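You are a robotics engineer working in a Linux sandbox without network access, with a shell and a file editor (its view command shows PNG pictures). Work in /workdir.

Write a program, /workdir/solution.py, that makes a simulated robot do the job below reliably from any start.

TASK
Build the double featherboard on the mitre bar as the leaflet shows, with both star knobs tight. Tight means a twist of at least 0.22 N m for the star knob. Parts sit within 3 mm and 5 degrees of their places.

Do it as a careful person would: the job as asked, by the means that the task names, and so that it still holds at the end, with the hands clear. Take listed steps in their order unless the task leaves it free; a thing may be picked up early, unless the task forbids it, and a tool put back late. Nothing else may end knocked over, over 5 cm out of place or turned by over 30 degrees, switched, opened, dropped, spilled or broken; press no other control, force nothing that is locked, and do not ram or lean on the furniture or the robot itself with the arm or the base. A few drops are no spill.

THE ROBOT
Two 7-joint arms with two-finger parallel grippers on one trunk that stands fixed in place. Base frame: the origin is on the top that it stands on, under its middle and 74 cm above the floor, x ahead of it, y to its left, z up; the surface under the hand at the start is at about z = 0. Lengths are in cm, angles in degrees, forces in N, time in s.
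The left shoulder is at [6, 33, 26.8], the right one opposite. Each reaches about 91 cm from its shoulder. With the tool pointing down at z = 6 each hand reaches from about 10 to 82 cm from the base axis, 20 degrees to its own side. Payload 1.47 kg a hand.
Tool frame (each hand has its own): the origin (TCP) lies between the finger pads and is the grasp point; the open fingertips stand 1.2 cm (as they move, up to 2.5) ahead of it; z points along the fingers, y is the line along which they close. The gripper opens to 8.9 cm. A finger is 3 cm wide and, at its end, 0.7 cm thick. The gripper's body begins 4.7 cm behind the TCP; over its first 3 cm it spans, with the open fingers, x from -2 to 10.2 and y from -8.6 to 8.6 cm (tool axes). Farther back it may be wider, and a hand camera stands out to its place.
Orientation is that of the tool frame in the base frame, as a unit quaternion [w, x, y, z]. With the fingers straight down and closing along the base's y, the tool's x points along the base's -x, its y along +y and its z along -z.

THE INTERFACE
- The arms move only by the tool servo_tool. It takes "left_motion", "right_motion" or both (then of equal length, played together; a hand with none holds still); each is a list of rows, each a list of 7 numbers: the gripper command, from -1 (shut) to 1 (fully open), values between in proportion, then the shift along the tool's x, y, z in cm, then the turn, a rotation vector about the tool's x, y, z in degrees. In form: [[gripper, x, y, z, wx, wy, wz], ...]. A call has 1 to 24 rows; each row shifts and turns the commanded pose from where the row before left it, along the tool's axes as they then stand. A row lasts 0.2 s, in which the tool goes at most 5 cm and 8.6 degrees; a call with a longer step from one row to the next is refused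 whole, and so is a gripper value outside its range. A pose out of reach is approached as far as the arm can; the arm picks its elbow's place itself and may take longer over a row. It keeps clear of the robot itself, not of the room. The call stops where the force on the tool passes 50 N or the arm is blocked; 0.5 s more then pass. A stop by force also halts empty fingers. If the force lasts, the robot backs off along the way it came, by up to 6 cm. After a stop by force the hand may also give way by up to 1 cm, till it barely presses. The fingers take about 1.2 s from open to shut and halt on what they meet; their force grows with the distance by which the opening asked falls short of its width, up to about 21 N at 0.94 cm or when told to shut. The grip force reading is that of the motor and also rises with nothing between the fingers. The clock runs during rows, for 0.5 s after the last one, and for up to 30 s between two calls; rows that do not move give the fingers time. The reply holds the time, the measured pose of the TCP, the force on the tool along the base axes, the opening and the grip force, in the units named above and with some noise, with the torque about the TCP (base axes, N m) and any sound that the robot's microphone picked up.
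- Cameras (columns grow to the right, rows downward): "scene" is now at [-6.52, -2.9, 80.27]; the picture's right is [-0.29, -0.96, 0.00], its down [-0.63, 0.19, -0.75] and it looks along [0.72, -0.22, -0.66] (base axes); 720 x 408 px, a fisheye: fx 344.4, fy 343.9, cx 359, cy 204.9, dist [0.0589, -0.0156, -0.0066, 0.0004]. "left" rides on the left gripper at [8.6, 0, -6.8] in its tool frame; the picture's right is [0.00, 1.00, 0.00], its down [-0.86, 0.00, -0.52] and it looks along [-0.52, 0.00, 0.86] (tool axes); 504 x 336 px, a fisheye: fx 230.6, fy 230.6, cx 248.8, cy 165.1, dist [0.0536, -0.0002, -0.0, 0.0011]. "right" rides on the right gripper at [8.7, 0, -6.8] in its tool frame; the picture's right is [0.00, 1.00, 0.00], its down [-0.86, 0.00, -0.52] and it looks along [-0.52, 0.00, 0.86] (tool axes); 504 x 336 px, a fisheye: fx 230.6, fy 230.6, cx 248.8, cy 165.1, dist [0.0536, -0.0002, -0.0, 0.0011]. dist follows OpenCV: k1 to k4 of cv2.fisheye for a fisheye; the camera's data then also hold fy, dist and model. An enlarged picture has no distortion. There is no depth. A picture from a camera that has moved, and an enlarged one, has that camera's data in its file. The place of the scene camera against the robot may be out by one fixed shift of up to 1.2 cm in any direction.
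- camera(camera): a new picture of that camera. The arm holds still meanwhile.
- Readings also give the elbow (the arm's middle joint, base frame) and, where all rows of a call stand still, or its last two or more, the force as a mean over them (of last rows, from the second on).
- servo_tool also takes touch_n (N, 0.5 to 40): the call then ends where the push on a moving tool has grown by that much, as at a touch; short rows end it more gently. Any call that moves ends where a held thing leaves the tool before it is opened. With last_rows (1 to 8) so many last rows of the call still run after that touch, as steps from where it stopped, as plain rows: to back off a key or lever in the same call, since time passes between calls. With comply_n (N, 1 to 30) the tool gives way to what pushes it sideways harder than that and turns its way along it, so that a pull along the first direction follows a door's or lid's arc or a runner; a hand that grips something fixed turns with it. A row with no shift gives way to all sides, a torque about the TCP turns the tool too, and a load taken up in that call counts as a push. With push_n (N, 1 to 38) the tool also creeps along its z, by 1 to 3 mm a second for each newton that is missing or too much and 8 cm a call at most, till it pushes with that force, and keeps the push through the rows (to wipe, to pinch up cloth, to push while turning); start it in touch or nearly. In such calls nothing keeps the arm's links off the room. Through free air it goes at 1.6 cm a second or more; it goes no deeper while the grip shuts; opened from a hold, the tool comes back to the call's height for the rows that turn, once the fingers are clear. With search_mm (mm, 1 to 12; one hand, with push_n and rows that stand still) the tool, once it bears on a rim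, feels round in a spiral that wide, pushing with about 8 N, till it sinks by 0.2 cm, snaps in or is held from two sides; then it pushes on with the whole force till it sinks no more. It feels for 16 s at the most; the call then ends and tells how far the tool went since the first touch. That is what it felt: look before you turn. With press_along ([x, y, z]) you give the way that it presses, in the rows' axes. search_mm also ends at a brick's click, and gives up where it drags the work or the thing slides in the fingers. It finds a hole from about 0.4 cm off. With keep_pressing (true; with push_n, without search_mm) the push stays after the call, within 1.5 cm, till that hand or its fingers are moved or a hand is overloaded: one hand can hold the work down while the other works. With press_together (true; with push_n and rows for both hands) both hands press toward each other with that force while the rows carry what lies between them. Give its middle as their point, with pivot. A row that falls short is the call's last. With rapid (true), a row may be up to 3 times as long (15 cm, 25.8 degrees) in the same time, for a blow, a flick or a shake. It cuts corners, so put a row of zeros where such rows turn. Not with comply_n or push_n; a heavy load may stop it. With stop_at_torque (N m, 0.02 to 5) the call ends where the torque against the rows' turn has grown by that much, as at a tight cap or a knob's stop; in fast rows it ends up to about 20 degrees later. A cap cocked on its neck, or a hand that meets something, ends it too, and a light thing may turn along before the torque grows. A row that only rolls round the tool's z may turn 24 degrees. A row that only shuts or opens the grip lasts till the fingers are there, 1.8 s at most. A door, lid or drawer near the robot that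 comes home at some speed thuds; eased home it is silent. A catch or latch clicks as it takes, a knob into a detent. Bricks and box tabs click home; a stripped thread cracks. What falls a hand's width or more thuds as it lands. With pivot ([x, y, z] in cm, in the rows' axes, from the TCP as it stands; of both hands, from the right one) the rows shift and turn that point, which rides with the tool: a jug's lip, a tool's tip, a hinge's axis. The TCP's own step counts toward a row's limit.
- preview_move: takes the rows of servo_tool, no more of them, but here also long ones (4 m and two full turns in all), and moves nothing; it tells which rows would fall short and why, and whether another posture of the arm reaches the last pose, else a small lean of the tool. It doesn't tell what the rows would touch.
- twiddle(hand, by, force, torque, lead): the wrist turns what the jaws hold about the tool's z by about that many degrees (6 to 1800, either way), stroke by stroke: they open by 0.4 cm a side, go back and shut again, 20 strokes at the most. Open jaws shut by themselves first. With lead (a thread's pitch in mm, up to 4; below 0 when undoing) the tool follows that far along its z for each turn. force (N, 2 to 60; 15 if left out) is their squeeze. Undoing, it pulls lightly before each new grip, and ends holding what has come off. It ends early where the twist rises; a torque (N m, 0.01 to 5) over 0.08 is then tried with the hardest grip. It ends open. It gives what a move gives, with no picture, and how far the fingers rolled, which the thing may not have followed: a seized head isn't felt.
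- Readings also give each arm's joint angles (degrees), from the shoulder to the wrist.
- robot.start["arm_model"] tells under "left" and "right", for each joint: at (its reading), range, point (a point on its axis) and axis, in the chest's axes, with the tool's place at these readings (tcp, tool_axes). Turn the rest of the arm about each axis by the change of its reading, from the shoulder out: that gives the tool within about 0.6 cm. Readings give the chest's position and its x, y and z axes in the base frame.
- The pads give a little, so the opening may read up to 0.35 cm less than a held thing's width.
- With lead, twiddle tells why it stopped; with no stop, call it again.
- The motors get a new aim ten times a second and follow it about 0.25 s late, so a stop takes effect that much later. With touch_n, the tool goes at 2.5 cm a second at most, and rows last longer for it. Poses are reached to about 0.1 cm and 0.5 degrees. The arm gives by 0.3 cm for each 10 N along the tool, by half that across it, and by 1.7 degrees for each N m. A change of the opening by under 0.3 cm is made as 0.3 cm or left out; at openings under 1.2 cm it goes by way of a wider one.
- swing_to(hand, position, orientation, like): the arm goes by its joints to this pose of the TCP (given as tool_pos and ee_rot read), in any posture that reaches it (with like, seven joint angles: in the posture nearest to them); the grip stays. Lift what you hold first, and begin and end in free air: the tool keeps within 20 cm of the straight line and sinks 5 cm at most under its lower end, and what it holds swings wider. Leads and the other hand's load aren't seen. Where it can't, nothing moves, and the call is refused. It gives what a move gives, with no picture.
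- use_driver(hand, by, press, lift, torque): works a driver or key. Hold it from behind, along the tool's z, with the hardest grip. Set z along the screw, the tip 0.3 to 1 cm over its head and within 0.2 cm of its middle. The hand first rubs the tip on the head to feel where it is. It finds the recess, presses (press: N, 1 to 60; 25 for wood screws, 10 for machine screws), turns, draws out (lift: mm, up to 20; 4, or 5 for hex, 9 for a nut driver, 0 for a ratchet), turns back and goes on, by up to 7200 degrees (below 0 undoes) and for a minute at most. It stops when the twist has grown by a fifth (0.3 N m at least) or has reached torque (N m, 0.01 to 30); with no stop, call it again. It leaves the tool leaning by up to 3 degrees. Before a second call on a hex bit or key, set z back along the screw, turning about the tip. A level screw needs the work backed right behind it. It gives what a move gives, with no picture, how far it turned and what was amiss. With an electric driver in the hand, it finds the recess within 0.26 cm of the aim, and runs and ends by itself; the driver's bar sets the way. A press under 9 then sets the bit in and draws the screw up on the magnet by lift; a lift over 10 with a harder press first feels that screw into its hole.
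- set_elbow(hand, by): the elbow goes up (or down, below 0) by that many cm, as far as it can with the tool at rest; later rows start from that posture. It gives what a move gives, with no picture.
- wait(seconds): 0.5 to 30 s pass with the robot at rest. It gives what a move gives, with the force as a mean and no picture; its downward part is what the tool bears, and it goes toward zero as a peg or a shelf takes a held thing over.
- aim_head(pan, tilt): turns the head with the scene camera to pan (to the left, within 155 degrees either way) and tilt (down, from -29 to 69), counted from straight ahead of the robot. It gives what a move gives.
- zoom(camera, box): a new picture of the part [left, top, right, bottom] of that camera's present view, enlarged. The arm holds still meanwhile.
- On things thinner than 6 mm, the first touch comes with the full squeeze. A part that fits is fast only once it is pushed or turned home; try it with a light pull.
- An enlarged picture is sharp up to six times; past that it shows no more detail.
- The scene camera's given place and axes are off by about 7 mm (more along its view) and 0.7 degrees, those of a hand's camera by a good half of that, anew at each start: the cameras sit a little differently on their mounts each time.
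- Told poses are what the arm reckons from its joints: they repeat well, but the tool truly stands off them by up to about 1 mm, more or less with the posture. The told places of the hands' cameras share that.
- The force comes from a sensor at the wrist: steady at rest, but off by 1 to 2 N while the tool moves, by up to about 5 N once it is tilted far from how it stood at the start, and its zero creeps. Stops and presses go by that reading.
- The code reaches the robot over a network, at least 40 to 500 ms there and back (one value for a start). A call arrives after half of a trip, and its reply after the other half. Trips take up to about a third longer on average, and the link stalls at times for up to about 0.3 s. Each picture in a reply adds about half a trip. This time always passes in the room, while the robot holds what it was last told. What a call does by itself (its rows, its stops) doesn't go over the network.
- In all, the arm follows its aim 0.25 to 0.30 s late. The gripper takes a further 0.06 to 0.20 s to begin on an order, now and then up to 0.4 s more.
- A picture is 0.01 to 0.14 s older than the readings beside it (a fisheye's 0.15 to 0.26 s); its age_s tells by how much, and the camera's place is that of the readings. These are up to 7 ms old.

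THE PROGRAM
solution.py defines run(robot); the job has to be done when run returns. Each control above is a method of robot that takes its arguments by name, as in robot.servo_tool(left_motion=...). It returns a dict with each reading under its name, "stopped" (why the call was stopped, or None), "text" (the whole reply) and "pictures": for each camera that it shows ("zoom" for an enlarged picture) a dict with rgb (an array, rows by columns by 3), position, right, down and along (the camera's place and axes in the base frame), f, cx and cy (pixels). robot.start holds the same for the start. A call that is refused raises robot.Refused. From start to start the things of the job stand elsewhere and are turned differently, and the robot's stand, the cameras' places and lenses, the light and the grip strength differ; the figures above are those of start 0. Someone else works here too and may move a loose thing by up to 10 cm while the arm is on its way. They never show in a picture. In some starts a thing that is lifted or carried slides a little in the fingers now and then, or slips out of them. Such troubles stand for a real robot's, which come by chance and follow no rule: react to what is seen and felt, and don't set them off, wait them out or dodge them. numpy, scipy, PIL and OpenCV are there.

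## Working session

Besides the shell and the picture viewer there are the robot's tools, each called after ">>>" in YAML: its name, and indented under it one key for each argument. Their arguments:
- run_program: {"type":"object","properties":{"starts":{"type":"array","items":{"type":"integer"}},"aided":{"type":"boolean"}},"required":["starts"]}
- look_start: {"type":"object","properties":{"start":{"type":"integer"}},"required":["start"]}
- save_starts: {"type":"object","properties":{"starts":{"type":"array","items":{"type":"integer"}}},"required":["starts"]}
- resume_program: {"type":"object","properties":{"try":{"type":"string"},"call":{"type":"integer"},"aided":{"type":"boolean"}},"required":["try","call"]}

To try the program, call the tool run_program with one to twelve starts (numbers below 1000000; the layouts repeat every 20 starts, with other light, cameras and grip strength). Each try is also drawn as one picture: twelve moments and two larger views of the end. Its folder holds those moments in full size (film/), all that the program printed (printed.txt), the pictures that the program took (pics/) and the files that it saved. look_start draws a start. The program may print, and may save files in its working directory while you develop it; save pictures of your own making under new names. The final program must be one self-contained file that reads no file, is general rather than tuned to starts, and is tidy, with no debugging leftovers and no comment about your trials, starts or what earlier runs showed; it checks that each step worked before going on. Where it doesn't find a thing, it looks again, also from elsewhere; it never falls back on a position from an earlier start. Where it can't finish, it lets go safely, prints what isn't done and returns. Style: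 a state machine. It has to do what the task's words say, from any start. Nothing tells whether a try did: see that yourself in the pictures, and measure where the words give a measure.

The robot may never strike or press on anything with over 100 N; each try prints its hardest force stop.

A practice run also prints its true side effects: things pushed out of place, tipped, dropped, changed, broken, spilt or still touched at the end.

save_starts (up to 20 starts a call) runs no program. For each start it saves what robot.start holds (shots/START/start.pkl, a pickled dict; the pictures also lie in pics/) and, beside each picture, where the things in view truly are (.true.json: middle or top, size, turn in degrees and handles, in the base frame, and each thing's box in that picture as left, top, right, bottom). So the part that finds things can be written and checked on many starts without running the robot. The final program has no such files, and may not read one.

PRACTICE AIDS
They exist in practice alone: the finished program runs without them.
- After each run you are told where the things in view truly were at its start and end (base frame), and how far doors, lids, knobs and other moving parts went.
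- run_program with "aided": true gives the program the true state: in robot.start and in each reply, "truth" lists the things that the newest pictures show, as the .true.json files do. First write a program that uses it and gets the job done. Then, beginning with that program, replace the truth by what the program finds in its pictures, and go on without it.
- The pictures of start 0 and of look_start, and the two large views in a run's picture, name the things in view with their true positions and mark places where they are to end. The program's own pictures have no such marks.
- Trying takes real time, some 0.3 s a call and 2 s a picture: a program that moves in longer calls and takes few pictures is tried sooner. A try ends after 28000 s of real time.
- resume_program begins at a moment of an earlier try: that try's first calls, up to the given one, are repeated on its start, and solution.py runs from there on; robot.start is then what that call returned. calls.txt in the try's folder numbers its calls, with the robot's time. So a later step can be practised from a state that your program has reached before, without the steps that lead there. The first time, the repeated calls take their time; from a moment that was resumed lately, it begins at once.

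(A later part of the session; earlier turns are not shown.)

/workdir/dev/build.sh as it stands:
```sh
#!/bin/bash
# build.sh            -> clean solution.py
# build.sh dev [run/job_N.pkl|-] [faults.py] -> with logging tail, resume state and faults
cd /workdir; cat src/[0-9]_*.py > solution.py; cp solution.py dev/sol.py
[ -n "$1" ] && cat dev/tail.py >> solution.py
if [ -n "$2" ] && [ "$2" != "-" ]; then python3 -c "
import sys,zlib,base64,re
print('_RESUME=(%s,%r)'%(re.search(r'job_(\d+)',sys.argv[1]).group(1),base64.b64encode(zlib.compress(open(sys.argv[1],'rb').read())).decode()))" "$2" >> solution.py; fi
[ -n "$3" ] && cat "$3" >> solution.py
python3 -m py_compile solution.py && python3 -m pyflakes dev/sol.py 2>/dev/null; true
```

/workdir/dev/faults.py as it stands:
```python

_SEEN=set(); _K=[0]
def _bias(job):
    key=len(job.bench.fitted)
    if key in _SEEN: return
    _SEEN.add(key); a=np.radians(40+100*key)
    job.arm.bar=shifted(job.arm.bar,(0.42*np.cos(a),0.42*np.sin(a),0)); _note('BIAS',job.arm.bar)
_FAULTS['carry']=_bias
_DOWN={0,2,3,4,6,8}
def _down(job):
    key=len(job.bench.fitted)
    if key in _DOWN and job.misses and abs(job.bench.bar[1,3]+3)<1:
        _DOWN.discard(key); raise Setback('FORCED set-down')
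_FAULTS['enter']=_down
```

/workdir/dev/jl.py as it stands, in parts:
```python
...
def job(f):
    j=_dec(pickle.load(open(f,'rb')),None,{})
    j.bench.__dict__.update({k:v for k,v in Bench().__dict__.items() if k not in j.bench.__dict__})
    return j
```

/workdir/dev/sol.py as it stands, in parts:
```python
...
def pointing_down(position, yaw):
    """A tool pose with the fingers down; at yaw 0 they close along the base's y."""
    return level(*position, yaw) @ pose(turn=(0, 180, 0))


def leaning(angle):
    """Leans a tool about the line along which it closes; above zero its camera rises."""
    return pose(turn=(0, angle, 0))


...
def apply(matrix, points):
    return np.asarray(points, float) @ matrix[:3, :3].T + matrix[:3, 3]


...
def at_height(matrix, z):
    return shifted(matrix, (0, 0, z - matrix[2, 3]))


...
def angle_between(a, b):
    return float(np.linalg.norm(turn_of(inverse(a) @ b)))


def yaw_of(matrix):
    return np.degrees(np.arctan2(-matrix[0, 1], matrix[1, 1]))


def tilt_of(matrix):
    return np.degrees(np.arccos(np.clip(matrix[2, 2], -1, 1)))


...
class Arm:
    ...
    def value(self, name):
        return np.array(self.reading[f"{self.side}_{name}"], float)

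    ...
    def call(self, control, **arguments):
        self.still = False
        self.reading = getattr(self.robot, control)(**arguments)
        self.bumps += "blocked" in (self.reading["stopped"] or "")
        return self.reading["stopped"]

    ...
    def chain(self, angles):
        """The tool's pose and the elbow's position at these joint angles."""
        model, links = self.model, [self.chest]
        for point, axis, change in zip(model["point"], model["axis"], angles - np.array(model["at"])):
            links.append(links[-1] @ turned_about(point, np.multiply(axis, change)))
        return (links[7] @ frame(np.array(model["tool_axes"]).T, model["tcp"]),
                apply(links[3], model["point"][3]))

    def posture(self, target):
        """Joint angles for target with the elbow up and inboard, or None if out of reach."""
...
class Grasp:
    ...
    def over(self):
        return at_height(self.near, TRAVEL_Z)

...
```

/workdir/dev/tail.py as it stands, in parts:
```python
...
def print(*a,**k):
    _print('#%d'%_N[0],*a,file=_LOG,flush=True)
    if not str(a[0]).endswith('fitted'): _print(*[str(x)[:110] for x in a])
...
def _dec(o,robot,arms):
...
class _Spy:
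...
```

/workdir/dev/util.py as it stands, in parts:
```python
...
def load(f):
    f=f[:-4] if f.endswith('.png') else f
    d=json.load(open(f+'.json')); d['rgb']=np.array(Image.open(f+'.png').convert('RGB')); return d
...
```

```bash
cd /workdir; cat dev/t_sw2.py; echo ----; cat dev/t_j6.py; echo ----; cat dev/t_new.py; echo ---; cat dev/jl.py; echo ---; cat dev/tail.py
```

```text
exec(open('/workdir/dev/jl.py').read())
import re
np.set_printoptions(precision=1,suppress=True,linewidth=160)
j=job('/workdir/runs/072_start8814/job_156.pkl'); a=j.arms[0]; b=j.bench
S=pickle.load(open('/workdir/runs/072_start8814/state.pkl','rb'))
t=[th[1] for n,th,_,_ in S if th[0]=='rest_for'][0]; over=at_height(t,20)
print(np.array(a.model['point']),np.array(a.model['axis']),a.model['at'],a.model['tcp'])
for yaw in (-129,-131):
    s=pointing_down((32.8,-0.3,20),yaw); print(yaw,a.posture(s),a.chain(a.posture(s))[1])
rng=np.random.default_rng(0); R=np.array(a.model['range']); sols=[]
for k in range(60):
    def m(q):
        T,e=a.chain(q); return np.r_[T[:3,3]-over[:3,3],turn_of(inverse(T)@over)]
    r=least_squares(m,rng.uniform(R[:,0]*0.8,R[:,1]*0.8).clip(R[:,0]+1,R[:,1]-1),bounds=R.T,max_nfev=60)
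    if r.cost<0.01: sols.append((a.chain(r.x)[1][1],r.x,a.chain(r.x)[1]))
for s in sorted(sols,key=lambda s:s[0])[::2]: print(s[1],s[2])
for d in sorted(glob.glob('/workdir/runs/0[4-7]*')):
    if not os.path.exists(d+'/trace.txt'): continue
    for l in open(d+'/trace.txt'):
        m=re.match(r'(\d+) swing_to (\w+) \S+ (\[.*?\]).* e (\S+) j4 (\S+) j7 (\S+)',l)
        if m and abs(float(m[4]))>33.5: print(d[-13:],*m.groups())
----
exec(open('/workdir/dev/jl.py').read())
np.set_printoptions(precision=0,suppress=True,linewidth=160)
j=job('/workdir/runs/070_start8700/job_220.pkl'); a=j.arms[0]
print(np.array(a.model['range']).tolist())
S=pickle.load(open('/workdir/runs/070_start8700/state.pkl','rb'))
for n,th,_,side in S:
    if th[0] in('grasp_for','rest_for') and 150<n<250:
        t=th[1]; print(n,th[0],_fmt(t),a.posture(t),a.posture(at_height(t,20)))
for d in ('042_start7403','042_start7414','042_start7400','042_start7408','042_start7401'):
  for f in sorted(glob.glob('/workdir/runs/%s/job_*.pkl'%d)):
    j=job(f); b=j.bench
    known=[o for o in b.loose if o.kind is j.kind]
    if not known: continue
    p=likeliest(known,b.bar); side=p.place[1,3]-b.bar[1,3]
    arm=j.arms[0 if side > 8 or (side > -8 and p.place[1, 3] > 6) else 1]
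    g=b.grasp_for(arm,p)
    if tilt_of(g.tool)<178 or arm.posture(g.tool)[5]<40: print(d,p.kind.name,arm.side,_fmt(g.tool),arm.posture(g.tool),arm.posture(g.over))
----
exec(open('/workdir/dev/jl.py').read())
import util,time
def test(run,pk,kind,items):
    r=util.Run(run); j=job('/workdir/runs/%s/job_%d.pkl'%(run,pk)); b=j.bench
    for n,c,m in items:
        v=View(util.load(r.file[n]),r.arm(n)[0]); t=time.time()
        f=b.loose_in(v,[kind],box_round(level(*c,0),m),fallen=True)
        print(run,n,[(_fmt(o),_fmt(o.middle)) for o in f],round(time.time()-t,1))
        if f and kind is WASHER:
            b.loose=[o for o in b.loose if o.match<1]+f[:1]
            print('   grasps',[(a.side,g and _fmt(g.tool)) for a in j.arms for g in [b.grasp_for(a,f[0])]])
#test('071_start8800',113,SPACER,[(122,(28.7,2.1),1.5),(123,(28.7,2.1),12),(169,(28.7,2.1),12),(204,(29.9,2.9),1.5),(205,(28.7,2.1),12)])
#test('071_start8800',306,SPACER,[(309,(29.0,1.2),1.5),(310,(29.0,1.2),12)])
#test('071_start8834',390,KNOB,[(394,(28.8,-14.7),1.5),(395,(28.8,-14.7),12)])
test('071_start8814',329,WASHER,[(339,(28.5,-17.3),1.5),(340,(28.5,-17.3),12)])
---
import sys,types,pickle,glob,os
sys.path.insert(0,'/workdir/dev')
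os.makedirs('/tmp/jl',exist_ok=True); _cwd=os.getcwd(); os.chdir('/tmp/jl')
import numpy as np
np.set_printoptions(precision=2,suppress=True,linewidth=160)
exec(open('/workdir/dev/sol.py').read())
_tail=open('/workdir/dev/tail.py').read()
exec(_tail[:_tail.index('def _wrap')].replace('def print(','def _unused(')+'\nclass _Spy: pass\n'); os.chdir(_cwd)
def job(f):
    j=_dec(pickle.load(open(f,'rb')),None,{})
    j.bench.__dict__.update({k:v for k,v in Bench().__dict__.items() if k not in j.bench.__dict__})
    return j
---


# ======== DEV ONLY
import pickle as _pk, io as _io, zlib as _z, base64 as _b64, time as _time
def _fmt(x):
    if isinstance(x,np.ndarray) and x.shape==(4,4):
        r=turn_of(x) if x[2,2]>-0.3 else turn_of(pose(turn=(0,180,0))@x)
        return '<%.2f %.2f %.2f|%.1f %.1f %.1f>'%(*x[:3,3],*r)
    if isinstance(x,Sighting): return '%s%s m%.2f t%.2f'%(x.kind.name[:6]+'~'*(_KINDS.index(x.kind)>6),_fmt(x.place),x.match,x.tint)
    if isinstance(x,(float,np.floating)): return '%.2f'%x
    if isinstance(x,(list,tuple,np.ndarray)): return '['+' '.join(_fmt(v) for v in x)+']'
    return str(x).replace('\n',' | ')
_LOG=open('log.txt','w'); _STATE=[]; _N=[0]; _J=[None]; _print=print
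def _note(*things):
    j=_J[0]
    _print('  #%d'%_N[0],*[_fmt(t) for t in things],file=_LOG,flush=True)
    _STATE.append((_N[0],[(t.kind.name,t.place,t.match) if isinstance(t,Sighting) else _fmt(t) if isinstance(t,list) else t for t in things],{a.side:(a.mount,a.camera,a.bar) for a in j.arms},j.arm and j.arm.side))
    _pk.dump(_STATE,open('state.pkl','wb'))
Job.note=lambda self,*t:_note(*t)
def print(*a,**k):
    _print('#%d'%_N[0],*a,file=_LOG,flush=True)
    if not str(a[0]).endswith('fitted'): _print(*[str(x)[:110] for x in a])
_KINDS=[BAR,WALNUT,MAPLE,STRAP,SPACER,WASHER,KNOB,WALNUT.forms[1],MAPLE.forms[1]]
def _enc(o):
    if isinstance(o,Kind): return ('@k',_KINDS.index(o))
    if isinstance(o,_Spy): return ('@r',)
    if isinstance(o,np.ndarray): return ('@z',o.shape) if o.size>20000 else ('@a',o.tolist())
    if isinstance(o,(np.floating,np.integer)): return o.item()
    if isinstance(o,dict): return ('@d',[(_enc(k),_enc(v)) for k,v in o.items() if k not in('truth','image','smooth','field','setbacks')])
    if isinstance(o,(list,tuple)): return [_enc(v) for v in o]
    if isinstance(o,Arm) and _enc.seen.get(id(o)): return ('@arm',o.side)
    if type(o).__name__ in ('Job','Arm','Head','Bench','View','Step','Sighting','Grasp'):
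        _enc.seen[id(o)]=1; return ('@o',type(o).__name__,_enc(o.__dict__))
    return o
def _dec(o,robot,arms):
    if isinstance(o,list): return [_dec(v,robot,arms) for v in o]
    if not isinstance(o,tuple): return o
    if o[0]=='@k': return _KINDS[o[1]]
    if o[0]=='@r': return robot
    if o[0]=='@z': return np.zeros(o[1],np.uint8)
    if o[0]=='@a': return np.array(o[1])
    if o[0]=='@d': return {_dec(k,robot,arms):_dec(v,robot,arms) for k,v in o[1]}
    if o[0]=='@arm': return arms[o[1]]
    x=object.__new__(globals()[o[1]]); x.__dict__.update(_dec(o[2],robot,arms))
    if o[1]=='Arm': arms[x.side]=x
    return x
def _wrap(owner,name,after):
    f=getattr(owner,name) if owner else globals()[name]
    def g(*a,**k):
        r=f(*a,**k); after(r,*a,**k); return r
    g.__name__=name
    if owner: setattr(owner,name,g)
    else: globals()[name]=g
_wrap(Bench,'loose_in',lambda r,*a,**k:_note('loose',k or '',r))
_wrap(Bench,'grasp_for',lambda r,*a:_note('grasp_for',r.tool,r.opening) if r and tilt_of(r.tool)<178 else None)
_wrap(Bench,'rest_for',lambda r,*a:_note('rest_for',r))
_wrap(None,'resting_place',lambda r,v,kind,g,f:_note('resting',r,[outline_match(x,kind,r) for x in v]))
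_wrap(None,'fitted_place',lambda r,v,kind,p,sl:_note('verify',inverse(p)@r.place,r.match,'absent:',[_fp(v,s.kind,_J[0].arm.bar@s.place).match for s in _J[0].bench.todo[1:2]]))
_fp=lambda v,k,p,f=fitted_place.__closure__:[c.cell_contents for c in f if getattr(c.cell_contents,'__name__','')=='fitted_place'][0](v,k,p,0)
_wrap(None,'held_place',lambda r,v,kind,*a:_note('held',_J[0].grip,shifted(r.place,-_J[0].sight_error),r.match,kind.name[:6],'ref' if a[-1]>0.05 else ''))
_wrap(Job,'sees_studs',lambda r,j,st:_note('studs',j.arm.bar,r,st,_M[0]))
_M=[0]
_wrap(None,'best_fit',lambda r,*a:_M.__setitem__(0,r.match))
_wrap(Job,'sink_to',lambda r,j,*a:_note('sunk',j.held()[2,3],'seat',BOARD_TOP+j.step.seat,r,j.arm.value('ft_force')))
_wrap(Job,'calibrate',lambda r,j:_note('calibrated',j.arm.bar,j.arm.mount))
_wrap(Job,'tighten',lambda r,j:_note('tight',j.turned))
def _state(name):
    f=getattr(Job,name)
    def g(self):
        if name=='choose':
            _enc.seen={}; _pk.dump(_enc(self),open('job_%d.pkl'%_N[0],'wb'))
        _print('#%d'%_N[0],'>',name,self.bench.todo and self.kind.name if name=='choose' else '',file=_LOG,flush=True)
        hook=_FAULTS.get(name)
        return (hook and hook(self)) or f(self)
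    g.__name__=name; setattr(Job,name,g)
for _n in 'find_bar survey choose search approach grasp carry enter miss sight_stud lower start_thread tighten verify push_out turn_over set_down recover finish give_up'.split(): _state(_n)
class _Spy:
    def __init__(s,r): s._r=r; s.start=r.start; s.Refused=r.Refused; s.elbow=0; s.f=open('trace.txt','w')
    def __getattr__(s,n):
        def f(**k):
            r=getattr(s._r,n)(**k); _N[0]+=1
            if 'left_elbow' in r:
                h=k.get('hand') or ('left' if 'left_motion' in k else 'right')
                s.elbow=max(s.elbow,r['left_elbow'][1]) if _N[0]>8 else 0
                _print(_N[0],n,h,r['t'],r[h+'_tool_pos'],'F',r[h+'_ft_force'],'T',r[h+'_wrist_torque'],'w',r[h+'_gripper_width'],'e',r[h+'_elbow'][1],'j4',r[h+'_joint angles'][3],'j7',r[h+'_joint angles'][6],'g',r[h+'_finger_force'],(r['stopped'] or '')[:160],[l[:200] for l in r['text'].split('\n') if not l.startswith(('t:','left_','right_','chest','head pan','stopped')) and 'joints allow' not in l] or '',file=s.f,flush=True)
            else: _print(_N[0],n,k,file=s.f,flush=True)
            if 'truth' in r and n=='zoom': _print('   truth',[(t['name'],t['centre'],t['yaw'],t['tilt']) for t in r['truth'] if 'board' not in t['name']],file=s.f,flush=True)
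            return r
        return f
_FAULTS={}; _RESUME=None
def run(robot):
    s=_Spy(robot)
    if _RESUME:
        _N[0]=_RESUME[0]; j=_dec(_pk.loads(_z.decompress(_b64.b64decode(_RESUME[1]))),s,{}); Job.find_bar=Job.choose
        for a in j.arms: a.__dict__.setdefault('bumps',0)
        j.setbacks=(Setback,s.Refused)
        j.bench.__dict__.update({k:v for k,v in Bench().__dict__.items() if k not in j.bench.__dict__})
    else: j=Job(s)
    _J[0]=j; j.run(); print('max left elbow y',s.elbow)
```

```bash
cd /workdir; awk '$1>=156 && $1<=200' runs/072_start8814/trace.txt | grep -v truth | cut -c1-260; sed -n '/#156/,$p' runs/072_start8814/log.txt | cut -c1-200 | tail -50
```

```text
156 zoom {'camera': 'right', 'box': [108, 0, 384, 264]}
157 swing_to right 254.6 [35.5, -39.97, 24.02] F [0.2, 0.1, 0.1] T [-0.01, 0.04, 0.0] w 8.88 e -26.01 j4 145.5 j7 69.3 g 0.1  
158 swing_to left 258.0 [28.44, -12.99, 20.0] F [0.0, -0.6, -0.1] T [0.11, 0.0, 0.0] w 8.88 e 24.21 j4 110.3 j7 -25.7 g 0.0  
159 servo_tool left 259.1 [28.4, -13.04, 15.97] F [-0.1, -0.6, -0.3] T [0.1, -0.01, 0.0] w 8.88 e 22.99 j4 113.7 j7 -25.4 g 0.0  
160 servo_tool left 260.1 [28.4, -13.01, 15.99] F [0.0, -0.6, -0.3] T [0.12, 0.01, 0.01] w 8.88 e 23.1 j4 113.8 j7 -25.4 g 0.0  
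161 zoom {'camera': 'left', 'box': [212, 83, 278, 246]}
162 servo_tool left 261.7 [28.39, -13.0, 20.02] F [0.3, -0.5, 0.0] T [0.09, 0.05, 0.0] w 8.88 e 24.2 j4 110.4 j7 -25.4 g 0.0  
163 swing_to left 263.1 [34.09, -1.59, 20.03] F [0.0, -0.5, -0.6] T [0.13, 0.01, -0.02] w 8.88 e 24.11 j4 103.6 j7 3.5 g 0.2  
164 servo_tool left 264.2 [34.11, -1.59, 20.03] F [-0.1, -0.7, -0.4] T [0.13, -0.01, -0.03] w 8.88 e 24.11 j4 103.5 j7 3.4 g 0.1  
165 zoom {'camera': 'left', 'box': [213, 58, 277, 121]}
166 servo_tool left 266.8 [34.11, -1.59, 20.03] F [-0.2, -0.9, -0.3] T [0.15, -0.01, -0.03] w 4.24 e 24.11 j4 103.5 j7 3.4 g 0.0  
167 servo_tool left 267.9 [33.97, -1.61, 15.01] F [-0.2, -0.7, 0.4] T [0.09, -0.03, -0.04] w 4.24 e 23.01 j4 108.0 j7 1.7 g 0.0  
168 servo_tool left 271.4 [33.95, -1.62, 8.09] F [0.0, -0.7, -0.1] T [0.11, -0.01, -0.02] w 4.24 e 21.0 j4 112.0 j7 1.9 g 0.0  
169 servo_tool left 272.4 [33.95, -1.62, 8.12] F [0.1, -0.8, -0.1] T [0.12, 0.01, -0.02] w 4.24 e 21.01 j4 112.1 j7 1.9 g 0.1  
170 zoom {'camera': 'left', 'box': [215, 154, 274, 223]}
171 servo_tool left 274.6 [33.95, -1.65, 20.09] F [-0.1, -0.6, -0.2] T [0.1, 0.0, -0.03] w 4.24 e 24.09 j4 103.5 j7 2.0 g 0.0  
172 swing_to left 276.3 [32.81, -0.31, 19.99] F [0.0, -0.7, -0.2] T [0.13, 0.0, 0.0] w 4.24 e 29.51 j4 128.4 j7 -3.2 g 0.1  
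173 servo_tool left 277.6 [32.79, -0.31, 19.99] F [0.0, -0.7, -0.2] T [0.13, 0.01, 0.0] w 3.53 e 29.51 j4 128.4 j7 -3.1 g 0.1  
174 servo_tool left 278.6 [32.77, -0.33, 15.01] F [0.1, -0.8, 0.0] T [0.13, 0.01, 0.0] w 3.53 e 29.1 j4 132.8 j7 0.3 g 0.0  
175 servo_tool left 282.1 [32.84, -0.31, 8.39] F [0.2, -0.8, 0.0] T [0.14, 0.03, 0.0] w 3.53 e 28.4 j4 136.5 j7 8.5 g 0.0  
176 servo_tool left 284.6 [32.78, -0.34, 4.88] F [0.0, -0.5, -0.3] T [0.09, 0.01, 0.0] w 3.53 e 27.59 j4 137.1 j7 14.1 g 0.0  
177 servo_tool left 286.1 [32.8, -0.32, 4.88] F [0.1, -0.5, 0.1] T [0.1, 0.02, 0.0] w 2.39 e 27.59 j4 137.2 j7 14.1 g 27.8  
178 servo_tool left 288.2 [32.75, -0.3, 6.94] F [0.0, -0.5, -0.5] T [0.09, 0.0, 0.0] w 2.39 e 28.12 j4 137.0 j7 10.7 g 27.8  
179 servo_tool left 290.1 [32.73, -0.32, 20.0] F [0.3, -0.6, -0.4] T [0.1, 0.04, 0.0] w 2.39 e 29.61 j4 128.5 j7 -3.0 g 27.9  
180 swing_to left 292.8 [30.39, 2.86, 16.94] F [0.4, -0.5, -0.4] T [0.05, 0.07, -0.03] w 2.39 e 38.99 j4 155.1 j7 -93.3 g 27.7 stopped (left hand): the arm was blocked (forearm on something outside); the commanded pose is now the measured one ['the left forear
181 servo_tool left 294.1 [30.38, 2.85, 16.98] F [0.4, -0.5, -0.4] T [0.06, 0.06, -0.03] w 2.39 e 39.0 j4 155.1 j7 -93.1 g 27.6  ['the left forearm leant on something, up to 7 N', 'stops so far: 1']
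182 servo_tool left 295.8 [30.38, 2.85, 16.98] F [0.4, -0.4, -0.4] T [0.05, 0.06, -0.03] w 2.39 e 39.0 j4 155.1 j7 -93.1 g 27.4  ['the left forearm leant on something, up to 5 N', 'stops so far: 1']
183 servo_tool left 297.6 [29.85, 2.64, 17.23] F [0.4, -0.5, -0.4] T [0.07, 0.06, -0.05] w 2.39 e 39.02 j4 154.9 j7 -91.2 g 27.8 stopped in row 3 (left hand): the arm was blocked (forearm on something outside); the commanded pose is now the measured one ['the 
184 servo_tool left 298.7 [29.42, 2.43, 17.51] F [0.5, -0.4, -0.4] T [0.05, 0.07, -0.05] w 2.39 e 39.12 j4 154.5 j7 -89.3 g 27.9 stopped in row 1 (left hand): the arm was blocked (forearm on something outside); the commanded pose is now the measured one ['the 
185 swing_to left 299.9 [29.12, 2.54, 16.73] F [0.7, -0.5, -0.3] T [0.07, 0.06, -0.05] w 2.39 e 39.01 j4 155.0 j7 -96.5 g 28.0 stopped (left hand): the arm was blocked (forearm on something outside); the commanded pose is now the measured one ['the left forear
186 servo_tool left 301.2 [29.12, 2.52, 16.73] F [0.4, -0.3, -0.2] T [0.05, 0.06, -0.03] w 2.39 e 39.01 j4 155.0 j7 -96.5 g 27.7  ['hardest press of base, trunk or arm so far: 50 N', 'stops so far: 4']
187 servo_tool left 302.9 [29.12, 2.52, 16.73] F [0.2, -0.4, -0.3] T [0.07, 0.04, -0.02] w 2.39 e 39.01 j4 155.0 j7 -96.5 g 27.7  ['hardest press of base, trunk or arm so far: 50 N', 'stops so far: 4']
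188 servo_tool left 304.1 [29.12, 2.52, 16.73] F [0.2, -0.2, -0.3] T [0.04, 0.03, -0.02] w 2.39 e 39.01 j4 155.0 j7 -96.5 g 27.7  ['hardest press of base, trunk or arm so far: 50 N', 'stops so far: 4']
189 servo_tool left 305.8 [29.12, 2.52, 16.73] F [0.2, -0.3, -0.2] T [0.06, 0.03, -0.02] w 2.39 e 39.01 j4 155.0 j7 -96.5 g 27.8  ['hardest press of base, trunk or arm so far: 50 N', 'stops so far: 4']
190 servo_tool left 311.2 [29.26, 2.48, 7.29] F [0.2, -0.5, -0.1] T [0.09, 0.03, -0.02] w 2.39 e 30.59 j4 153.5 j7 -125.7 g 27.7  ['hardest press of base, trunk or arm so far: 50 N', 'stops so far: 4']
191 servo_tool left 313.3 [29.32, 2.51, 5.26] F [0.2, -0.3, 0.7] T [0.08, 0.02, -0.01] w 2.39 e 28.4 j4 152.3 j7 -132.2 g 28.0 stopped in row 7 (left hand): the force on the tool changed by as much as was asked; the commanded pose now lies on the row's line, a
192 servo_tool left 314.5 [29.22, 2.53, 5.27] F [0.4, -0.5, -0.1] T [0.09, 0.06, -0.04] w 3.59 e 28.4 j4 152.4 j7 -132.2 g 0.0  ['hardest press of base, trunk or arm so far: 50 N', 'stops so far: 4']
193 servo_tool left 315.8 [29.53, 3.6, 6.75] F [0.4, -0.5, -0.3] T [0.06, 0.07, -0.04] w 3.59 e 30.59 j4 154.2 j7 -127.9 g 0.1  ['hardest press of base, trunk or arm so far: 50 N', 'stops so far: 4']
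194 servo_tool left 316.7 [29.65, 3.9, 7.27] F [0.1, -0.5, -0.3] T [0.06, 0.04, -0.03] w 3.59 e 31.3 j4 154.8 j7 -126.3 g 0.1  ['hardest press of base, trunk or arm so far: 50 N', 'stops so far: 4']
195 servo_tool left 317.8 [29.62, 3.91, 9.44] F [0.2, -0.5, -0.3] T [0.07, 0.04, -0.03] w 3.59 e 33.59 j4 155.8 j7 -118.8 g 0.0  ['hardest press of base, trunk or arm so far: 50 N', 'stops so far: 4']
196 servo_tool left 318.9 [29.59, 3.89, 11.69] F [0.3, -0.5, -0.3] T [0.06, 0.05, -0.03] w 3.59 e 35.8 j4 156.5 j7 -111.4 g 0.0  ['hardest press of base, trunk or arm so far: 50 N', 'stops so far: 4']
197 servo_tool left 319.8 [29.58, 3.88, 13.71] F [0.3, -0.3, -0.1] T [0.05, 0.04, -0.03] w 3.59 e 37.39 j4 156.5 j7 -105.2 g 0.1  ['hardest press of base, trunk or arm so far: 50 N', 'stops so far: 4']
  #156 resting <30.32 -8.38 5.78|-56.9 77.0 56.3> [0.46]
  #156 resting <30.89 -7.47 5.71|-69.1 70.0 68.5> [0.38]
  #156 resting <29.96 -8.65 5.69|-46.4 82.0 45.7> [0.39]
  #156 resting <29.79 -7.59 5.78|0.4 90.9 -0.3> [0.33]
  #156 resting <31.47 -6.19 5.72|79.5 62.4 -79.1> [0.31]
  #156 loose {'fallen': True} [spacer<33.24 -0.68 3.04|-98.9 42.6 100.5> m0.72 t0.74]
#156 the spacer has moved
#156 > choose spacer
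  #156 grasp_for <33.28 -0.73 4.79|-23.2 -10.0 -131.8> 4.20
  #161 studs <28.37 -12.96 2.00|0.0 0.0 -0.2> True [-4.50 4.50] 0.77
#161 > approach 
  #161 grasp_for <33.28 -0.73 4.79|-23.2 -10.0 -131.8> 4.20
  #165 loose  []
  #165 resting <31.69 1.01 3.11|38.7 84.6 -38.3> [0.93]
  #165 resting <33.11 -0.63 3.01|-94.3 43.5 100.8> [0.91]
  #165 resting <31.82 1.05 3.21|42.9 84.1 -41.5> [0.77]
  #165 resting <33.01 0.90 3.29|98.6 36.4 -106.9> [0.46]
  #165 resting <31.67 -0.47 3.36|-33.4 86.2 33.0> [0.40]
  #165 resting <33.45 -0.58 3.17|-90.4 51.3 91.9> [0.56]
  #165 resting <31.69 1.01 3.11|38.7 84.6 -38.3> [0.93]
  #165 resting <33.11 -0.64 3.02|-94.4 43.5 100.8> [0.91]
  #165 resting <31.70 1.01 3.11|39.1 84.5 -38.4> [0.93]
  #165 resting <32.42 0.18 2.00|0.0 0.0 0.0> [0.50]
  #165 resting <33.07 -0.62 2.97|-93.8 43.2 99.7> [0.91]
  #165 resting <31.63 -0.40 3.27|-33.0 85.3 33.2> [0.43]
  #165 resting <31.69 1.02 3.10|38.7 84.6 -38.3> [0.93]
  #165 resting <33.11 -0.63 3.01|-94.3 43.6 100.8> [0.91]
  #165 resting <33.00 0.90 3.28|98.6 36.4 -106.9> [0.46]
  #165 resting <31.69 1.02 3.11|39.1 84.4 -38.3> [0.93]
  #165 resting <33.07 -0.63 2.98|-93.9 43.3 99.6> [0.91]
  #165 resting <31.97 0.10 3.39|-23.9 88.0 23.7> [0.50]
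  #165 resting <33.07 -0.60 2.95|-93.7 43.6 100.8> [0.91]
  #165 loose {'fallen': True} [spacer<31.69 1.01 3.11|38.7 84.6 -38.3> m0.93 t1.03]
  #165 grasp_for <33.17 -0.70 4.79|-22.8 -10.4 -129.1> 4.20
  #170 resting <31.68 0.98 3.15|38.6 84.7 -38.2> [0.92 0.96]
  #170 resting <32.37 0.17 2.00|0.0 0.0 -49.2> [0.52 0.34]
#170 > grasp 
#177 the spacer has to be stood up
#177 > set_down 
  #177 grasp_for <33.91 1.33 5.49|-4.2 -32.7 -102.6> 4.20
  #177 rest_for <35.10 3.14 4.93|32.4 56.0 -53.9>
#180 the left arm's swing was stopped: stopped (left hand): the arm was blocked (forearm on something outside); the commanded pose is now the measured one
#180 > recover 
#182 > set_down 
  #182 grasp_for <33.91 1.33 5.49|-4.2 -32.7 -102.6> 4.20
  #182 rest_for <35.10 3.14 4.93|32.4 56.0 -53.9>
#185 the left arm's swing was stopped: stopped (left hand): the arm was blocked (forearm on something outside); the commanded pose is now the measured one
#185 > give_up 
#197 not done: spacer, maple comb, clamp strap, thick washer, thick washer, star knob, star knob
#197 max left elbow y 39.12
```

```bash
cd /workdir; python3 dev/t_sw2.py 2>&1 | tail -80
```

```text
[[ 6.  33.   0. ]
 [ 6.  33.   0. ]
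 [ 1.7 36.1 28.8]
 [ 5.7 32.8 29.8]
 [32.8 10.7 26.6]
 [32.8 10.7 26.6]
 [38.7  5.9 17. ]] [[ 0.   0.  -1. ]
 [ 0.6  0.8  0. ]
 [ 0.1 -0.1 -1. ]
 [ 0.6  0.8  0. ]
 [-0.7  0.6  0.3]
 [ 0.6  0.8 -0. ]
 [-0.   0.   1. ]] [35.23, -10.45, 4.06, 118.26, 0.85, 72.01, -141.05] [38.72, 5.86, 2.0]
-129 [  4.6  -8.7  45.  128.5   7.3  57.9  96.4] [ 4.9 29.4 56.3]
-131 [  4.6  -8.7  45.  128.5   7.3  57.9  94.4] [ 4.9 29.4 56.3]
[ -96.  -110.1   73.   138.9  164.9  172.3 -102.6] [13.9  5.6 18.2]
[  82.7  114.7 -105.1  139.3 -175.   172.6  -87.1] [14.5  6.7 15.8]
[ -97.7 -115.7   75.2  139.1 -170.4  172.6  -83.6] [14.6  6.9 15.3]
[  97.5   26.7  -87.9  132.1   75.8  100.9 -143.8] [ 9.4 19.1 52.9]
[-132.9  -38.7  139.3  113.8 -104.9  -94.3   27. ] [23.1 19.6 47.2]
[  45.3   37.7  -38.4  113.7 -105.8  -93.    27.4] [23.2 20.2 47.5]
[-171.   -31.9 -174.9  111.3 -121.6  -75.2   37.4] [25.6 29.4 48.9]
[  44.7    2.8  -27.8  133.7   62.5   79.2 -136.9] [12.  30.5 55.9]
[-172.8   -2.5 -169.8  133.9   61.4   77.8 -136.3] [12.3 31.3 55.9]
[ -10.8    2.8   28.4  133.9   60.9   77.1 -136. ] [12.4 31.7 55.9]
[ -17.8   39.    39.5  108.5 -138.4  -63.4   51. ] [27.6 36.4 47. ]
[ -23.    42.4   47.3  107.6 -144.1  -60.7   56. ] [28.1 38.2 46.1]
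[ -65.8   26.4   88.7  136.5   42.4   58.8 -123.2] [16.1 42.8 53. ]
[ -35.3   60.6   73.9  105.  -173.8  -54.    83.2] [30.3 44.1 39.9]
[ 113.4  -43.1  -88.5  138.3   24.9   50.  -110. ] [18.7 49.2 48.3]
[ -66.4   49.3   91.8  138.8   17.3   47.9 -104.2] [19.6 51.2 46.1]
[ -66.4   51.1   91.8  138.9   14.9   47.4 -102.4] [19.9 51.7 45.3]
[-61.1 115.5  99.1 134.6 -56.5  71.6 -48.8] [23.5 54.  14.9]
[114.7 -78.7 -87.9 138.5 -22.2  49.1 -74. ] [22.8 56.9 32.7]
[115.1 -84.7 -87.5 137.9 -29.3  51.6 -68.6] [23.1 57.2 29.7]
043_start7401 329 right [22.47, -12.02, 23.01] -42.18 151.9 -166.0
043_start7401 332 right [40.53, -12.02, 22.99] -38.61 129.5 -168.1
043_start7401 425 left [22.48, 5.96, 23.01] 36.48 144.3 -166.9
043_start7401 460 left [35.5, 22.97, 22.99] 39.0 145.6 -166.6
048_start7434 315 right [28.87, -12.04, 20.05] -35.4 167.2 -49.6
051_start7501 556 left [27.86, 5.69, 23.02] 35.49 139.3 -166.0
051_start7501 565 left [22.47, 5.98, 22.97] 36.5 144.4 -167.1
051_start7506 430 right [22.47, -11.9, 22.97] -42.18 151.8 -166.1
051_start7506 433 right [40.51, -11.93, 23.0] -38.5 129.1 -168.3
051_start7506 474 left [27.71, 5.79, 23.04] 42.69 139.2 -166.1
051_start7506 492 left [27.69, 5.82, 23.01] 35.7 139.7 -166.0
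051_start7506 501 left [22.46, 6.04, 23.02] 36.49 144.4 -166.9
051_start7508 289 right [32.0, -7.96, 23.01] -36.7 137.5 -166.8
058_start7601 357 right [22.4, -12.04, 23.03] -33.7 150.8 -164.1
063_start7800 497 right [22.47, -13.83, 19.98] -34.59 159.1 -117.3
070_start8701 476 right [6.38, 1.79, 20.01] -35.31 143.5 103.6
070_start8701 491 right [6.33, 1.81, 20.04] -34.41 139.8 128.9
070_start8701 681 right [8.27, 0.54, 19.93] -34.19 138.0 -23.2
070_start8701 685 right [5.91, 1.79, 19.94] -34.6 142.0 59.2
070_start8701 720 right [9.48, 1.6, 19.99] -33.51 134.0 -4.5
072_start8800 510 right [22.49, -13.74, 19.97] -34.69 159.1 -117.0
072_start8814 180 left [30.39, 2.86, 16.94] 38.99 155.1 -93.3
072_start8814 185 left [29.12, 2.54, 16.73] 39.01 155.0 -96.5
```

```bash
cd /workdir; cat > dev/t_sw3.py <<'EOF'
exec(open('/workdir/dev/jl.py').read())
np.set_printoptions(precision=1,suppress=True,linewidth=160)
j=job('/workdir/runs/072_start8814/job_156.pkl'); a=j.arms[0]; b=j.bench
print(np.array(a.model['range']).tolist())
S=pickle.load(open('/workdir/runs/072_start8814/state.pkl','rb'))
t=[th[1] for n,th,_,_ in S if th[0]=='rest_for'][0]; over=at_height(t,20)
print(repr(over.round(5).tolist()), yaw_of(over), tilt_of(over))
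s=pointing_down((32.8,-0.3,20),131); q0=a.posture(s); q1=a.posture(over)
print(q0,q1)
for f in np.linspace(0,1,11):
    T,e=a.chain(q0+(q1-q0)*f); print(round(f,1),q0+(q1-q0)*f,T[:3,3],round(tilt_of(T)),round(yaw_of(T)),e)
up=pointing_down(over[:3,3],yaw_of(over))
for lean in (0,15,31,45,62):
    T=up@leaning(lean); q=a.posture(T); print(lean,q,q is not None and a.chain(q)[1])
print(angle_between(up@leaning(62),over))
EOF
python3 dev/t_sw3.py; cat dev/fslip2.py | head -40
```

```text
[[-175.0, 175.0], [-116.0, 118.0], [-175.0, 175.0], [-3.0, 181.0], [-175.0, 175.0], [-95.0, 178.0], [-175.0, 175.0]]
[[-0.23419, -0.8667, -0.44045, 35.09841], [-0.40689, 0.49884, -0.76525, 3.13608], [0.88295, 0.0, -0.46947, 20.0], [0.0, 0.0, 0.0, 1.0]] 60.07700751380119 118.00000000000001
[  4.6  -8.7  45.  128.5   7.3  58.   -3.6] [  92.1   11.1  -77.7  133.    67.8   87.1 -140. ]
0.0 [  4.6  -8.7  45.  128.5   7.3  58.   -3.6] [32.8 -0.3 20. ] 180 131 [ 4.9 29.4 56.3]
0.1 [ 13.4  -6.8  32.7 128.9  13.3  60.9 -17.2] [32.1  0.8 19.2] 171 124 [ 6.2 30.  56.4]
0.2 [ 22.1  -4.8  20.5 129.4  19.4  63.8 -30.9] [31.3  1.7 18.3] 163 117 [ 7.6 30.4 56.4]
0.3 [ 30.9  -2.8   8.2 129.8  25.4  66.7 -44.5] [30.6  2.3 17.6] 155 109 [ 8.8 30.4 56.3]
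0.4 [ 39.6  -0.8  -4.1 130.3  31.5  69.6 -58.2] [30.1  2.7 16.9] 147 100 [ 9.9 30.2 56.2]
0.5 [ 48.3   1.2 -16.3 130.7  37.5  72.5 -71.8] [29.8  2.9 16.5] 140 89 [10.8 29.8 56. ]
0.6 [ 57.1   3.2 -28.6 131.2  43.6  75.4 -85.5] [30.   3.  16.4] 134 79 [11.5 29.2 55.8]
0.7 [ 65.8   5.1 -40.9 131.7  49.6  78.3 -99.1] [30.6  3.1 16.5] 129 70 [11.8 28.4 55.6]
0.8 [  74.6    7.1  -53.1  132.1   55.7   81.3 -112.7] [31.7  3.1 17.1] 125 64 [11.8 27.6 55.5]
0.9 [  83.3    9.1  -65.4  132.6   61.7   84.2 -126.4] [33.2  3.1 18.2] 121 61 [11.5 26.8 55.4]
1.0 [  92.1   11.1  -77.7  133.    67.8   87.1 -140. ] [35.1  3.1 20. ] 118 60 [10.9 26.1 55.4]
0 [ -1.2 -11.6  45.  130.5   9.6  58.2 -81.9] [ 3.8 29.2 56.3]
15 [ -8.5 -13.8  45.  132.9  29.1  58.9 -99.9] [ 3.2 28.8 56.2]
31 [ -16.   -12.1   45.   134.    44.9   64.2 -115.5] [ 4.6 28.7 56.2]
45 [ -21.8   -7.    45.   134.4   54.    69.9 -126. ] [ 7.5 29.6 56.3]
62 [  92.1   11.1  -77.7  133.    67.8   87.1 -140. ] [10.9 26.1 55.4]
3.580135751413644e-15

# release a long part on the move, d cm short of its place
_DONE=set(); _RNG=[None]; _STOP_ODD=False
def _truth(j):
    r=j.arm.robot.camera(camera='scene')
    return [(t['name'][:6],t['centre'],t['yaw'],t['tilt']) for t in r['truth'] if t['name']==j.kind.name]
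def _slip(j):
    if _RNG[0] is None:
        _RNG[0]=np.random.default_rng(int(j.arms[0].lens.picture['rgb'].astype(int).sum())%100000)
        _DONE.update(set(range(9))-set(_RNG[0].choice(9,3,replace=False,p=np.array([1,2,2,1,1,2,2,2,2])/15).tolist()))
    if len(j.bench.fitted) in _DONE: return
    _DONE.add(len(j.bench.fitted)); arm=j.arm; d=_RNG[0].uniform(0,9.0)
    low_way,height=j.bench.route(j.part,arm.bar@j.step.place)
    j.convey(shifted(arm.aim,1.5*UP),3.0)
    if np.linalg.norm(low_way)>3:
        j.lift_to(LOW_CARRY,6.0); j.convey(shifted(arm.aim,low_way),8.0)
    j.lift_to(height,8.0)
    goal=j.tool_over(height); way=goal[:3,3]-arm.aim[:3,3]; u=unit(way)
    d=min(d,max(np.linalg.norm(way)-4,0))
    for w in arm.way_to(shifted(goal,-(d+4)*u)): j.convey(w,10.0)
    step=np.r_[2.0*u@arm.aim[:3,:3],0,0,0]; g=2*(j.kind.width+1.5)/FULL_OPENING-1
    rows=[[-1.0,*step]]*2+[[g,*(step*min(d/2,1))]]+[[g,0,0,0,0,0,0]]*6
    arm.call('servo_tool',**{arm.side+'_motion':[[float(v) for v in r] for r in rows]}); arm.aim=arm.tool; arm.command=g
    j.part.place=j.held()
    arm.move(shifted(arm.aim,4*UP),6.0); arm.jaws(0.0)
    t=_truth(j); _print('DROP %.1f'%d,t); _note('DROP',d,str(t))
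    if _STOP_ODD and t and 40<t[0][3]<(140 if j.kind is STRAP else 181): return j.finish
    j.check_hold()
_FAULTS['carry']=_slip
```

```bash
cd /workdir; cat > dev/f_sw.py <<'EOF'

def run(robot):
    s=_Spy(robot); _N[0]=179
    j=_dec(_pk.loads(_z.decompress(_b64.b64decode(_RESUME[1]))),s,{}); _J[0]=j
    a=j.arms[0]; a.command=-1.0; a.reading=robot.start; a.aim=a.tool
    np.set_printoptions(precision=0,suppress=True,linewidth=160)
    first=a.tool; q0=a.value('joint angles'); _print('start',q0,a.value('elbow'))
    up=pointing_down((35.1,3.14,20),60.08)
    def sw(name,T,like=None):
        like=a.posture(T) if like is None else np.array(like,float)
        x,y,z,w=Rotation.from_matrix(T[:3,:3]).as_quat(); t=a.reading['t']
        try: st=a.call('swing_to',hand='left',position=T[:3,3].tolist(),orientation=[w,x,y,z],like=like.tolist())
        except s.Refused as e: st='REFUSED '+str(e)[:200]
        a.aim=a.tool
        _print(name,'like',like,'got',a.value('joint angles'),'elbow',a.value('elbow'),'dt %.1f'%(a.reading['t']-t),'tilt %.0f yaw %.0f'%(tilt_of(a.tool),yaw_of(a.tool)),(st or '')[:90])
        return st
    sw('up',up)
    sw('62 same branch',up@leaning(62),[-10.8,2.8,28.4,133.9,60.9,77.1,-136.])
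    sw('up',up); sw('first',first,q0)
    sw('62 same branch direct',up@leaning(62),[-10.8,2.8,28.4,133.9,60.9,77.1,-136.])
    sw('up',up)
    sw('31',up@leaning(31)); sw('45',up@leaning(45)); sw('62',up@leaning(62))
    sw('up',up); sw('62 from up',up@leaning(62))
    sw('up',up); sw('first',first,q0)
    sw('62 direct',up@leaning(62))
    _print(a.reading['text'][:900])
EOF
dev/build.sh dev runs/072_start8814/job_156.pkl dev/f_sw.py
```

```text
(no output)
```

>>> resume_program:
  try: "072_start8814"
  call: 179
  aided: true

```text
start 8814: the program ran to its end; ended at 325 s after 14 calls; force stops 0; side effects: fb spacer1 is still touched; picture: runs/073_start8814/film.png
truly, at the start (base frame, cm): walnut comb middle [41.7, 11.3, 2.8], turned -86.0 degrees; maple comb middle [41.7, -37.8, 2.8], turned -93.0 degrees; clamp strap middle [40.5, -13.0, 3.2], turned -90.0 degrees; spacer middle [31.5, 7.0, 3.1], turned -90.0 degrees; thick washer middle [25.0, 7.0, 3.3], turned -90.0 degrees; spacer middle [31.5, 13.0, 3.1], turned -90.0 degrees; thick washer middle [25.0, 13.0, 3.3], turned -90.0 degrees; star knob middle [29.5, -33.0, 3.4], turned -90.0 degrees; star knob middle [29.5, -40.5, 3.4], turned -90.0 degrees; mitre bar middle [28.5, -13.0, 6.1], turned -90.0 degrees; featherboard kit board middle [34.5, -13.0, 1.8], turned -90.0 degrees; featherboard leaflet middle [63.4, -14.9, 13.3], turned -92.0 degrees
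truly, at the end (base frame, cm): walnut comb middle [29.7, -13.8, 3.7], turned -90.0 degrees; maple comb middle [41.7, -37.8, 2.8], turned -93.0 degrees; clamp strap middle [40.5, -13.0, 3.2], turned -90.0 degrees; spacer middle [28.4, -17.4, 5.6], turned -90.0 degrees; thick washer middle [25.0, 7.0, 3.3], turned -90.0 degrees; spacer middle [30.1, 2.5, 15.0], turned -135.0 degrees; thick washer middle [25.0, 13.0, 3.3], turned -90.0 degrees; star knob middle [29.5, -33.0, 3.4], turned -90.0 degrees; star knob middle [29.5, -40.5, 3.4], turned -90.0 degrees; mitre bar middle [28.5, -13.0, 6.1], turned -90.0 degrees; featherboard kit board middle [34.5, -13.0, 1.8], turned -90.0 degrees; featherboard leaflet middle [63.4, -14.9, 13.3], turned -92.0 degrees
.  -3.] got [  8.  -8.  42. 129.   7.  58.  -3.] elbow [ 5. 30. 56.] dt 2.4 tilt 180 yaw 131 
62 same branch direct like [ -11.    3.   28.  134.   61.   77. -136.] got [  -8.    3.   26.  134.   61.   77. -136.] elbow [12. 32. 56.] dt 3.7 tilt 118 yaw 60 
up like [ -1. -12.  45. 130.  10.  58. -82.] got [ -6. -12.  49. 130.  11.  58. -83.] elbow [ 4. 29. 56.] dt 2.0 tilt 180 yaw 60 
31 like [ -16.  -12.   45.  134.   45.   64. -116.] got [ -13.  -12.   42.  134.   44.   64. -115.] elbow [ 5. 29. 56.] dt 1.5 tilt 149 yaw 60 
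45 like [ -22.   -7.   45.  134.   54.   70. -126.] got [ -14.   -6.   38.  135.   53.   69. -125.] elbow [ 8. 30. 56.] dt 1.2 tilt 135 yaw 60 
62 like [  92.   11.  -78.  133.   68.   87. -140.] got [  88.    8.  -73.  133.   66.   84. -139.] elbow [11. 28. 56.] dt 3.1 tilt 118 yaw 60 
up like [ -1. -12.  45. 130.  10.  58. -82.] got [ -3. -12.  47. 130.  10.  58. -82.] elbow [ 4. 29. 56.] dt 3.3 tilt 180 yaw 60 
62 from up like [  92.   11.  -78.  133.   68.   87. -140.] got [  87.    8.  -72.  133.   66.   85. -139.] elbow [11. 28. 56.] dt 3.2 tilt 118 yaw 60 
up like [ -1. -12.  45. 130.  10.  58. -82.] got [ -3. -12.  47. 130.  10.  58. -82.] elbow [ 4. 29. 56.] dt 3.2 tilt 180 yaw 60 
first like [  8.  -8.  42. 128.   7.  58.  -3.] got [  7.  -8.  43. 128.   7.  58.  -3.] elbow [ 5. 30. 56.] dt 2.4 tilt 180 yaw 131 
62 direct like [  92.   11.  -78.  133.   68.   87. -140.] got [ 57. -22. -15. 156.  41.  32. -86.] elbow [ 4. 39. 56.] dt 2.7 tilt 148 yaw 84 stopped (left hand): the arm was blocked (forearm on something outside); the commanded pos
t: 325.2
left_tool_pos: [30.22, 2.99, 16.74]
left_ee_rot: [-0.208, -0.645, 0.711, -0.186]
left_ft_force: [0.1, -0.4, -0.3]
left_wrist_torque: [0.07, 0.04, -0.01]
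left_gripper_width: 2.39
left_finger_force: 28.0
left_joint angles: [57.4, -22.2, -15.2, 156.3, 40.7, 31.6, -85.8]
left_elbow: [3.72, 39.1, 55.79]
right_tool_pos: [35.49, -39.99, 24.05]
right_ee_rot: [-0.001, 0.708, -0.706, 0.002]
right_ft_force: [0.2, -0.1, 0.2]
right_wrist_torque: [0.02, 0.04, 0.0]
right_gripper_width: 8.88
right_finger_force: 0.1
right_joint angles: [-28.2, -35.1, 12.7, 145.5, 7.7, 68.9, 69.3]
right_elbow: [-4.6, -25.99, 53.7]
the left forearm leant on something, up to 18 N
chest position: [0.0, 0.0, 26.81]
chest axes: [[1.0, 0.0, 0.0001], [0.0, 1.0, 0.0001], [-0.0001, -0.0001, 1.0]]
head pan, tilt: [0.0, 62.1]
stops so far: 1
stopped (left hand): the arm was blocked (forearm on something outside); the comman
```

```bash
cd /workdir; head -6 runs/073_start8814/printed.txt | cut -c1-200; cat > dev/t_sw4.py <<'EOF'
exec(open('/workdir/dev/jl.py').read())
np.set_printoptions(precision=1,suppress=True,linewidth=160)
j=job('/workdir/runs/072_start8814/job_156.pkl'); a=j.arms[0]; b=j.bench
F=[8,-8,42,129,7,58,-3]; U=[-3,-12,47,130,10,58,-82]; A=[-8,3,26,134,61,77,-136]; B=[88,8,-73,133,66,84,-139]; M=[-14,-6,38,135,53,69,-125]
for n,q0,q1 in (('first->same',F,A),('first->flip FAIL',F,B),('up->flip',U,B),('up->same',U,A),('45->flip',M,B),('first->up',F,U)):
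    q0,q1=np.array(q0,float),np.array(q1,float)
    Ts=[a.chain(q0+(q1-q0)*f)[0] for f in np.linspace(0,1,21)]
    P=np.array([T[:3,3] for T in Ts]); line=np.linspace(P[0],P[-1],21)
    print(n,'dip %.1f'%(P[0,2]-P[:,2].min()),'off %.1f'%np.linalg.norm(P-line,axis=1).max(),'cam low %.1f'%min(apply(T,(8.6,0,-6.8))[2] for T in Ts))
T,e=a.chain(np.array([57.4, -22.2, -15.2, 156.3, 40.7, 31.6, -85.8])); print(T[:3,3],e)
EOF
python3 dev/t_sw4.py
```

```text
start [  8.  -8.  42. 128.   7.  58.  -3.] [ 5. 30. 56.]
up like [ -1. -12.  45. 130.  10.  58. -82.] got [ -3. -12.  46. 130.  10.  58. -82.] elbow [ 4. 29. 56.] dt 2.4 tilt 180 yaw 60 
62 same branch like [ -11.    3.   28.  134.   61.   77. -136.] got [ -10.    3.   27.  134.   61.   77. -136.] elbow [12. 32. 56.] dt 2.0 tilt 118 yaw 60 
up like [ -1. -12.  45. 130.  10.  58. -82.] got [ -4. -12.  47. 130.  10.  58. -82.] elbow [ 4. 29. 56.] dt 2.0 tilt 180 yaw 60 
first like [  8.  -8.  42. 128.   7.  58.  -3.] got [  8.  -8.  42. 129.   7.  58.  -3.] elbow [ 5. 30. 56.] dt 2.4 tilt 180 yaw 131 
62 same branch direct like [ -11.    3.   28.  134.   61.   77. -136.] got [  -8.    3.   26.  134.   61.   77. -136.] elbow [12. 32. 56.] dt 3.7 tilt 118 yaw 60 
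first->same dip 2.4 off 3.8 cam low 24.0
first->flip FAIL dip 2.6 off 4.9 cam low 24.1
up->flip dip 2.4 off 4.4 cam low 27.1
up->same dip 2.6 off 3.4 cam low 26.9
45->flip dip 0.2 off 1.0 cam low 30.1
first->up dip 0.0 off 0.1 cam low 26.1
[30.2  3.  16.7] [ 3.7 39.1 55.9]
```

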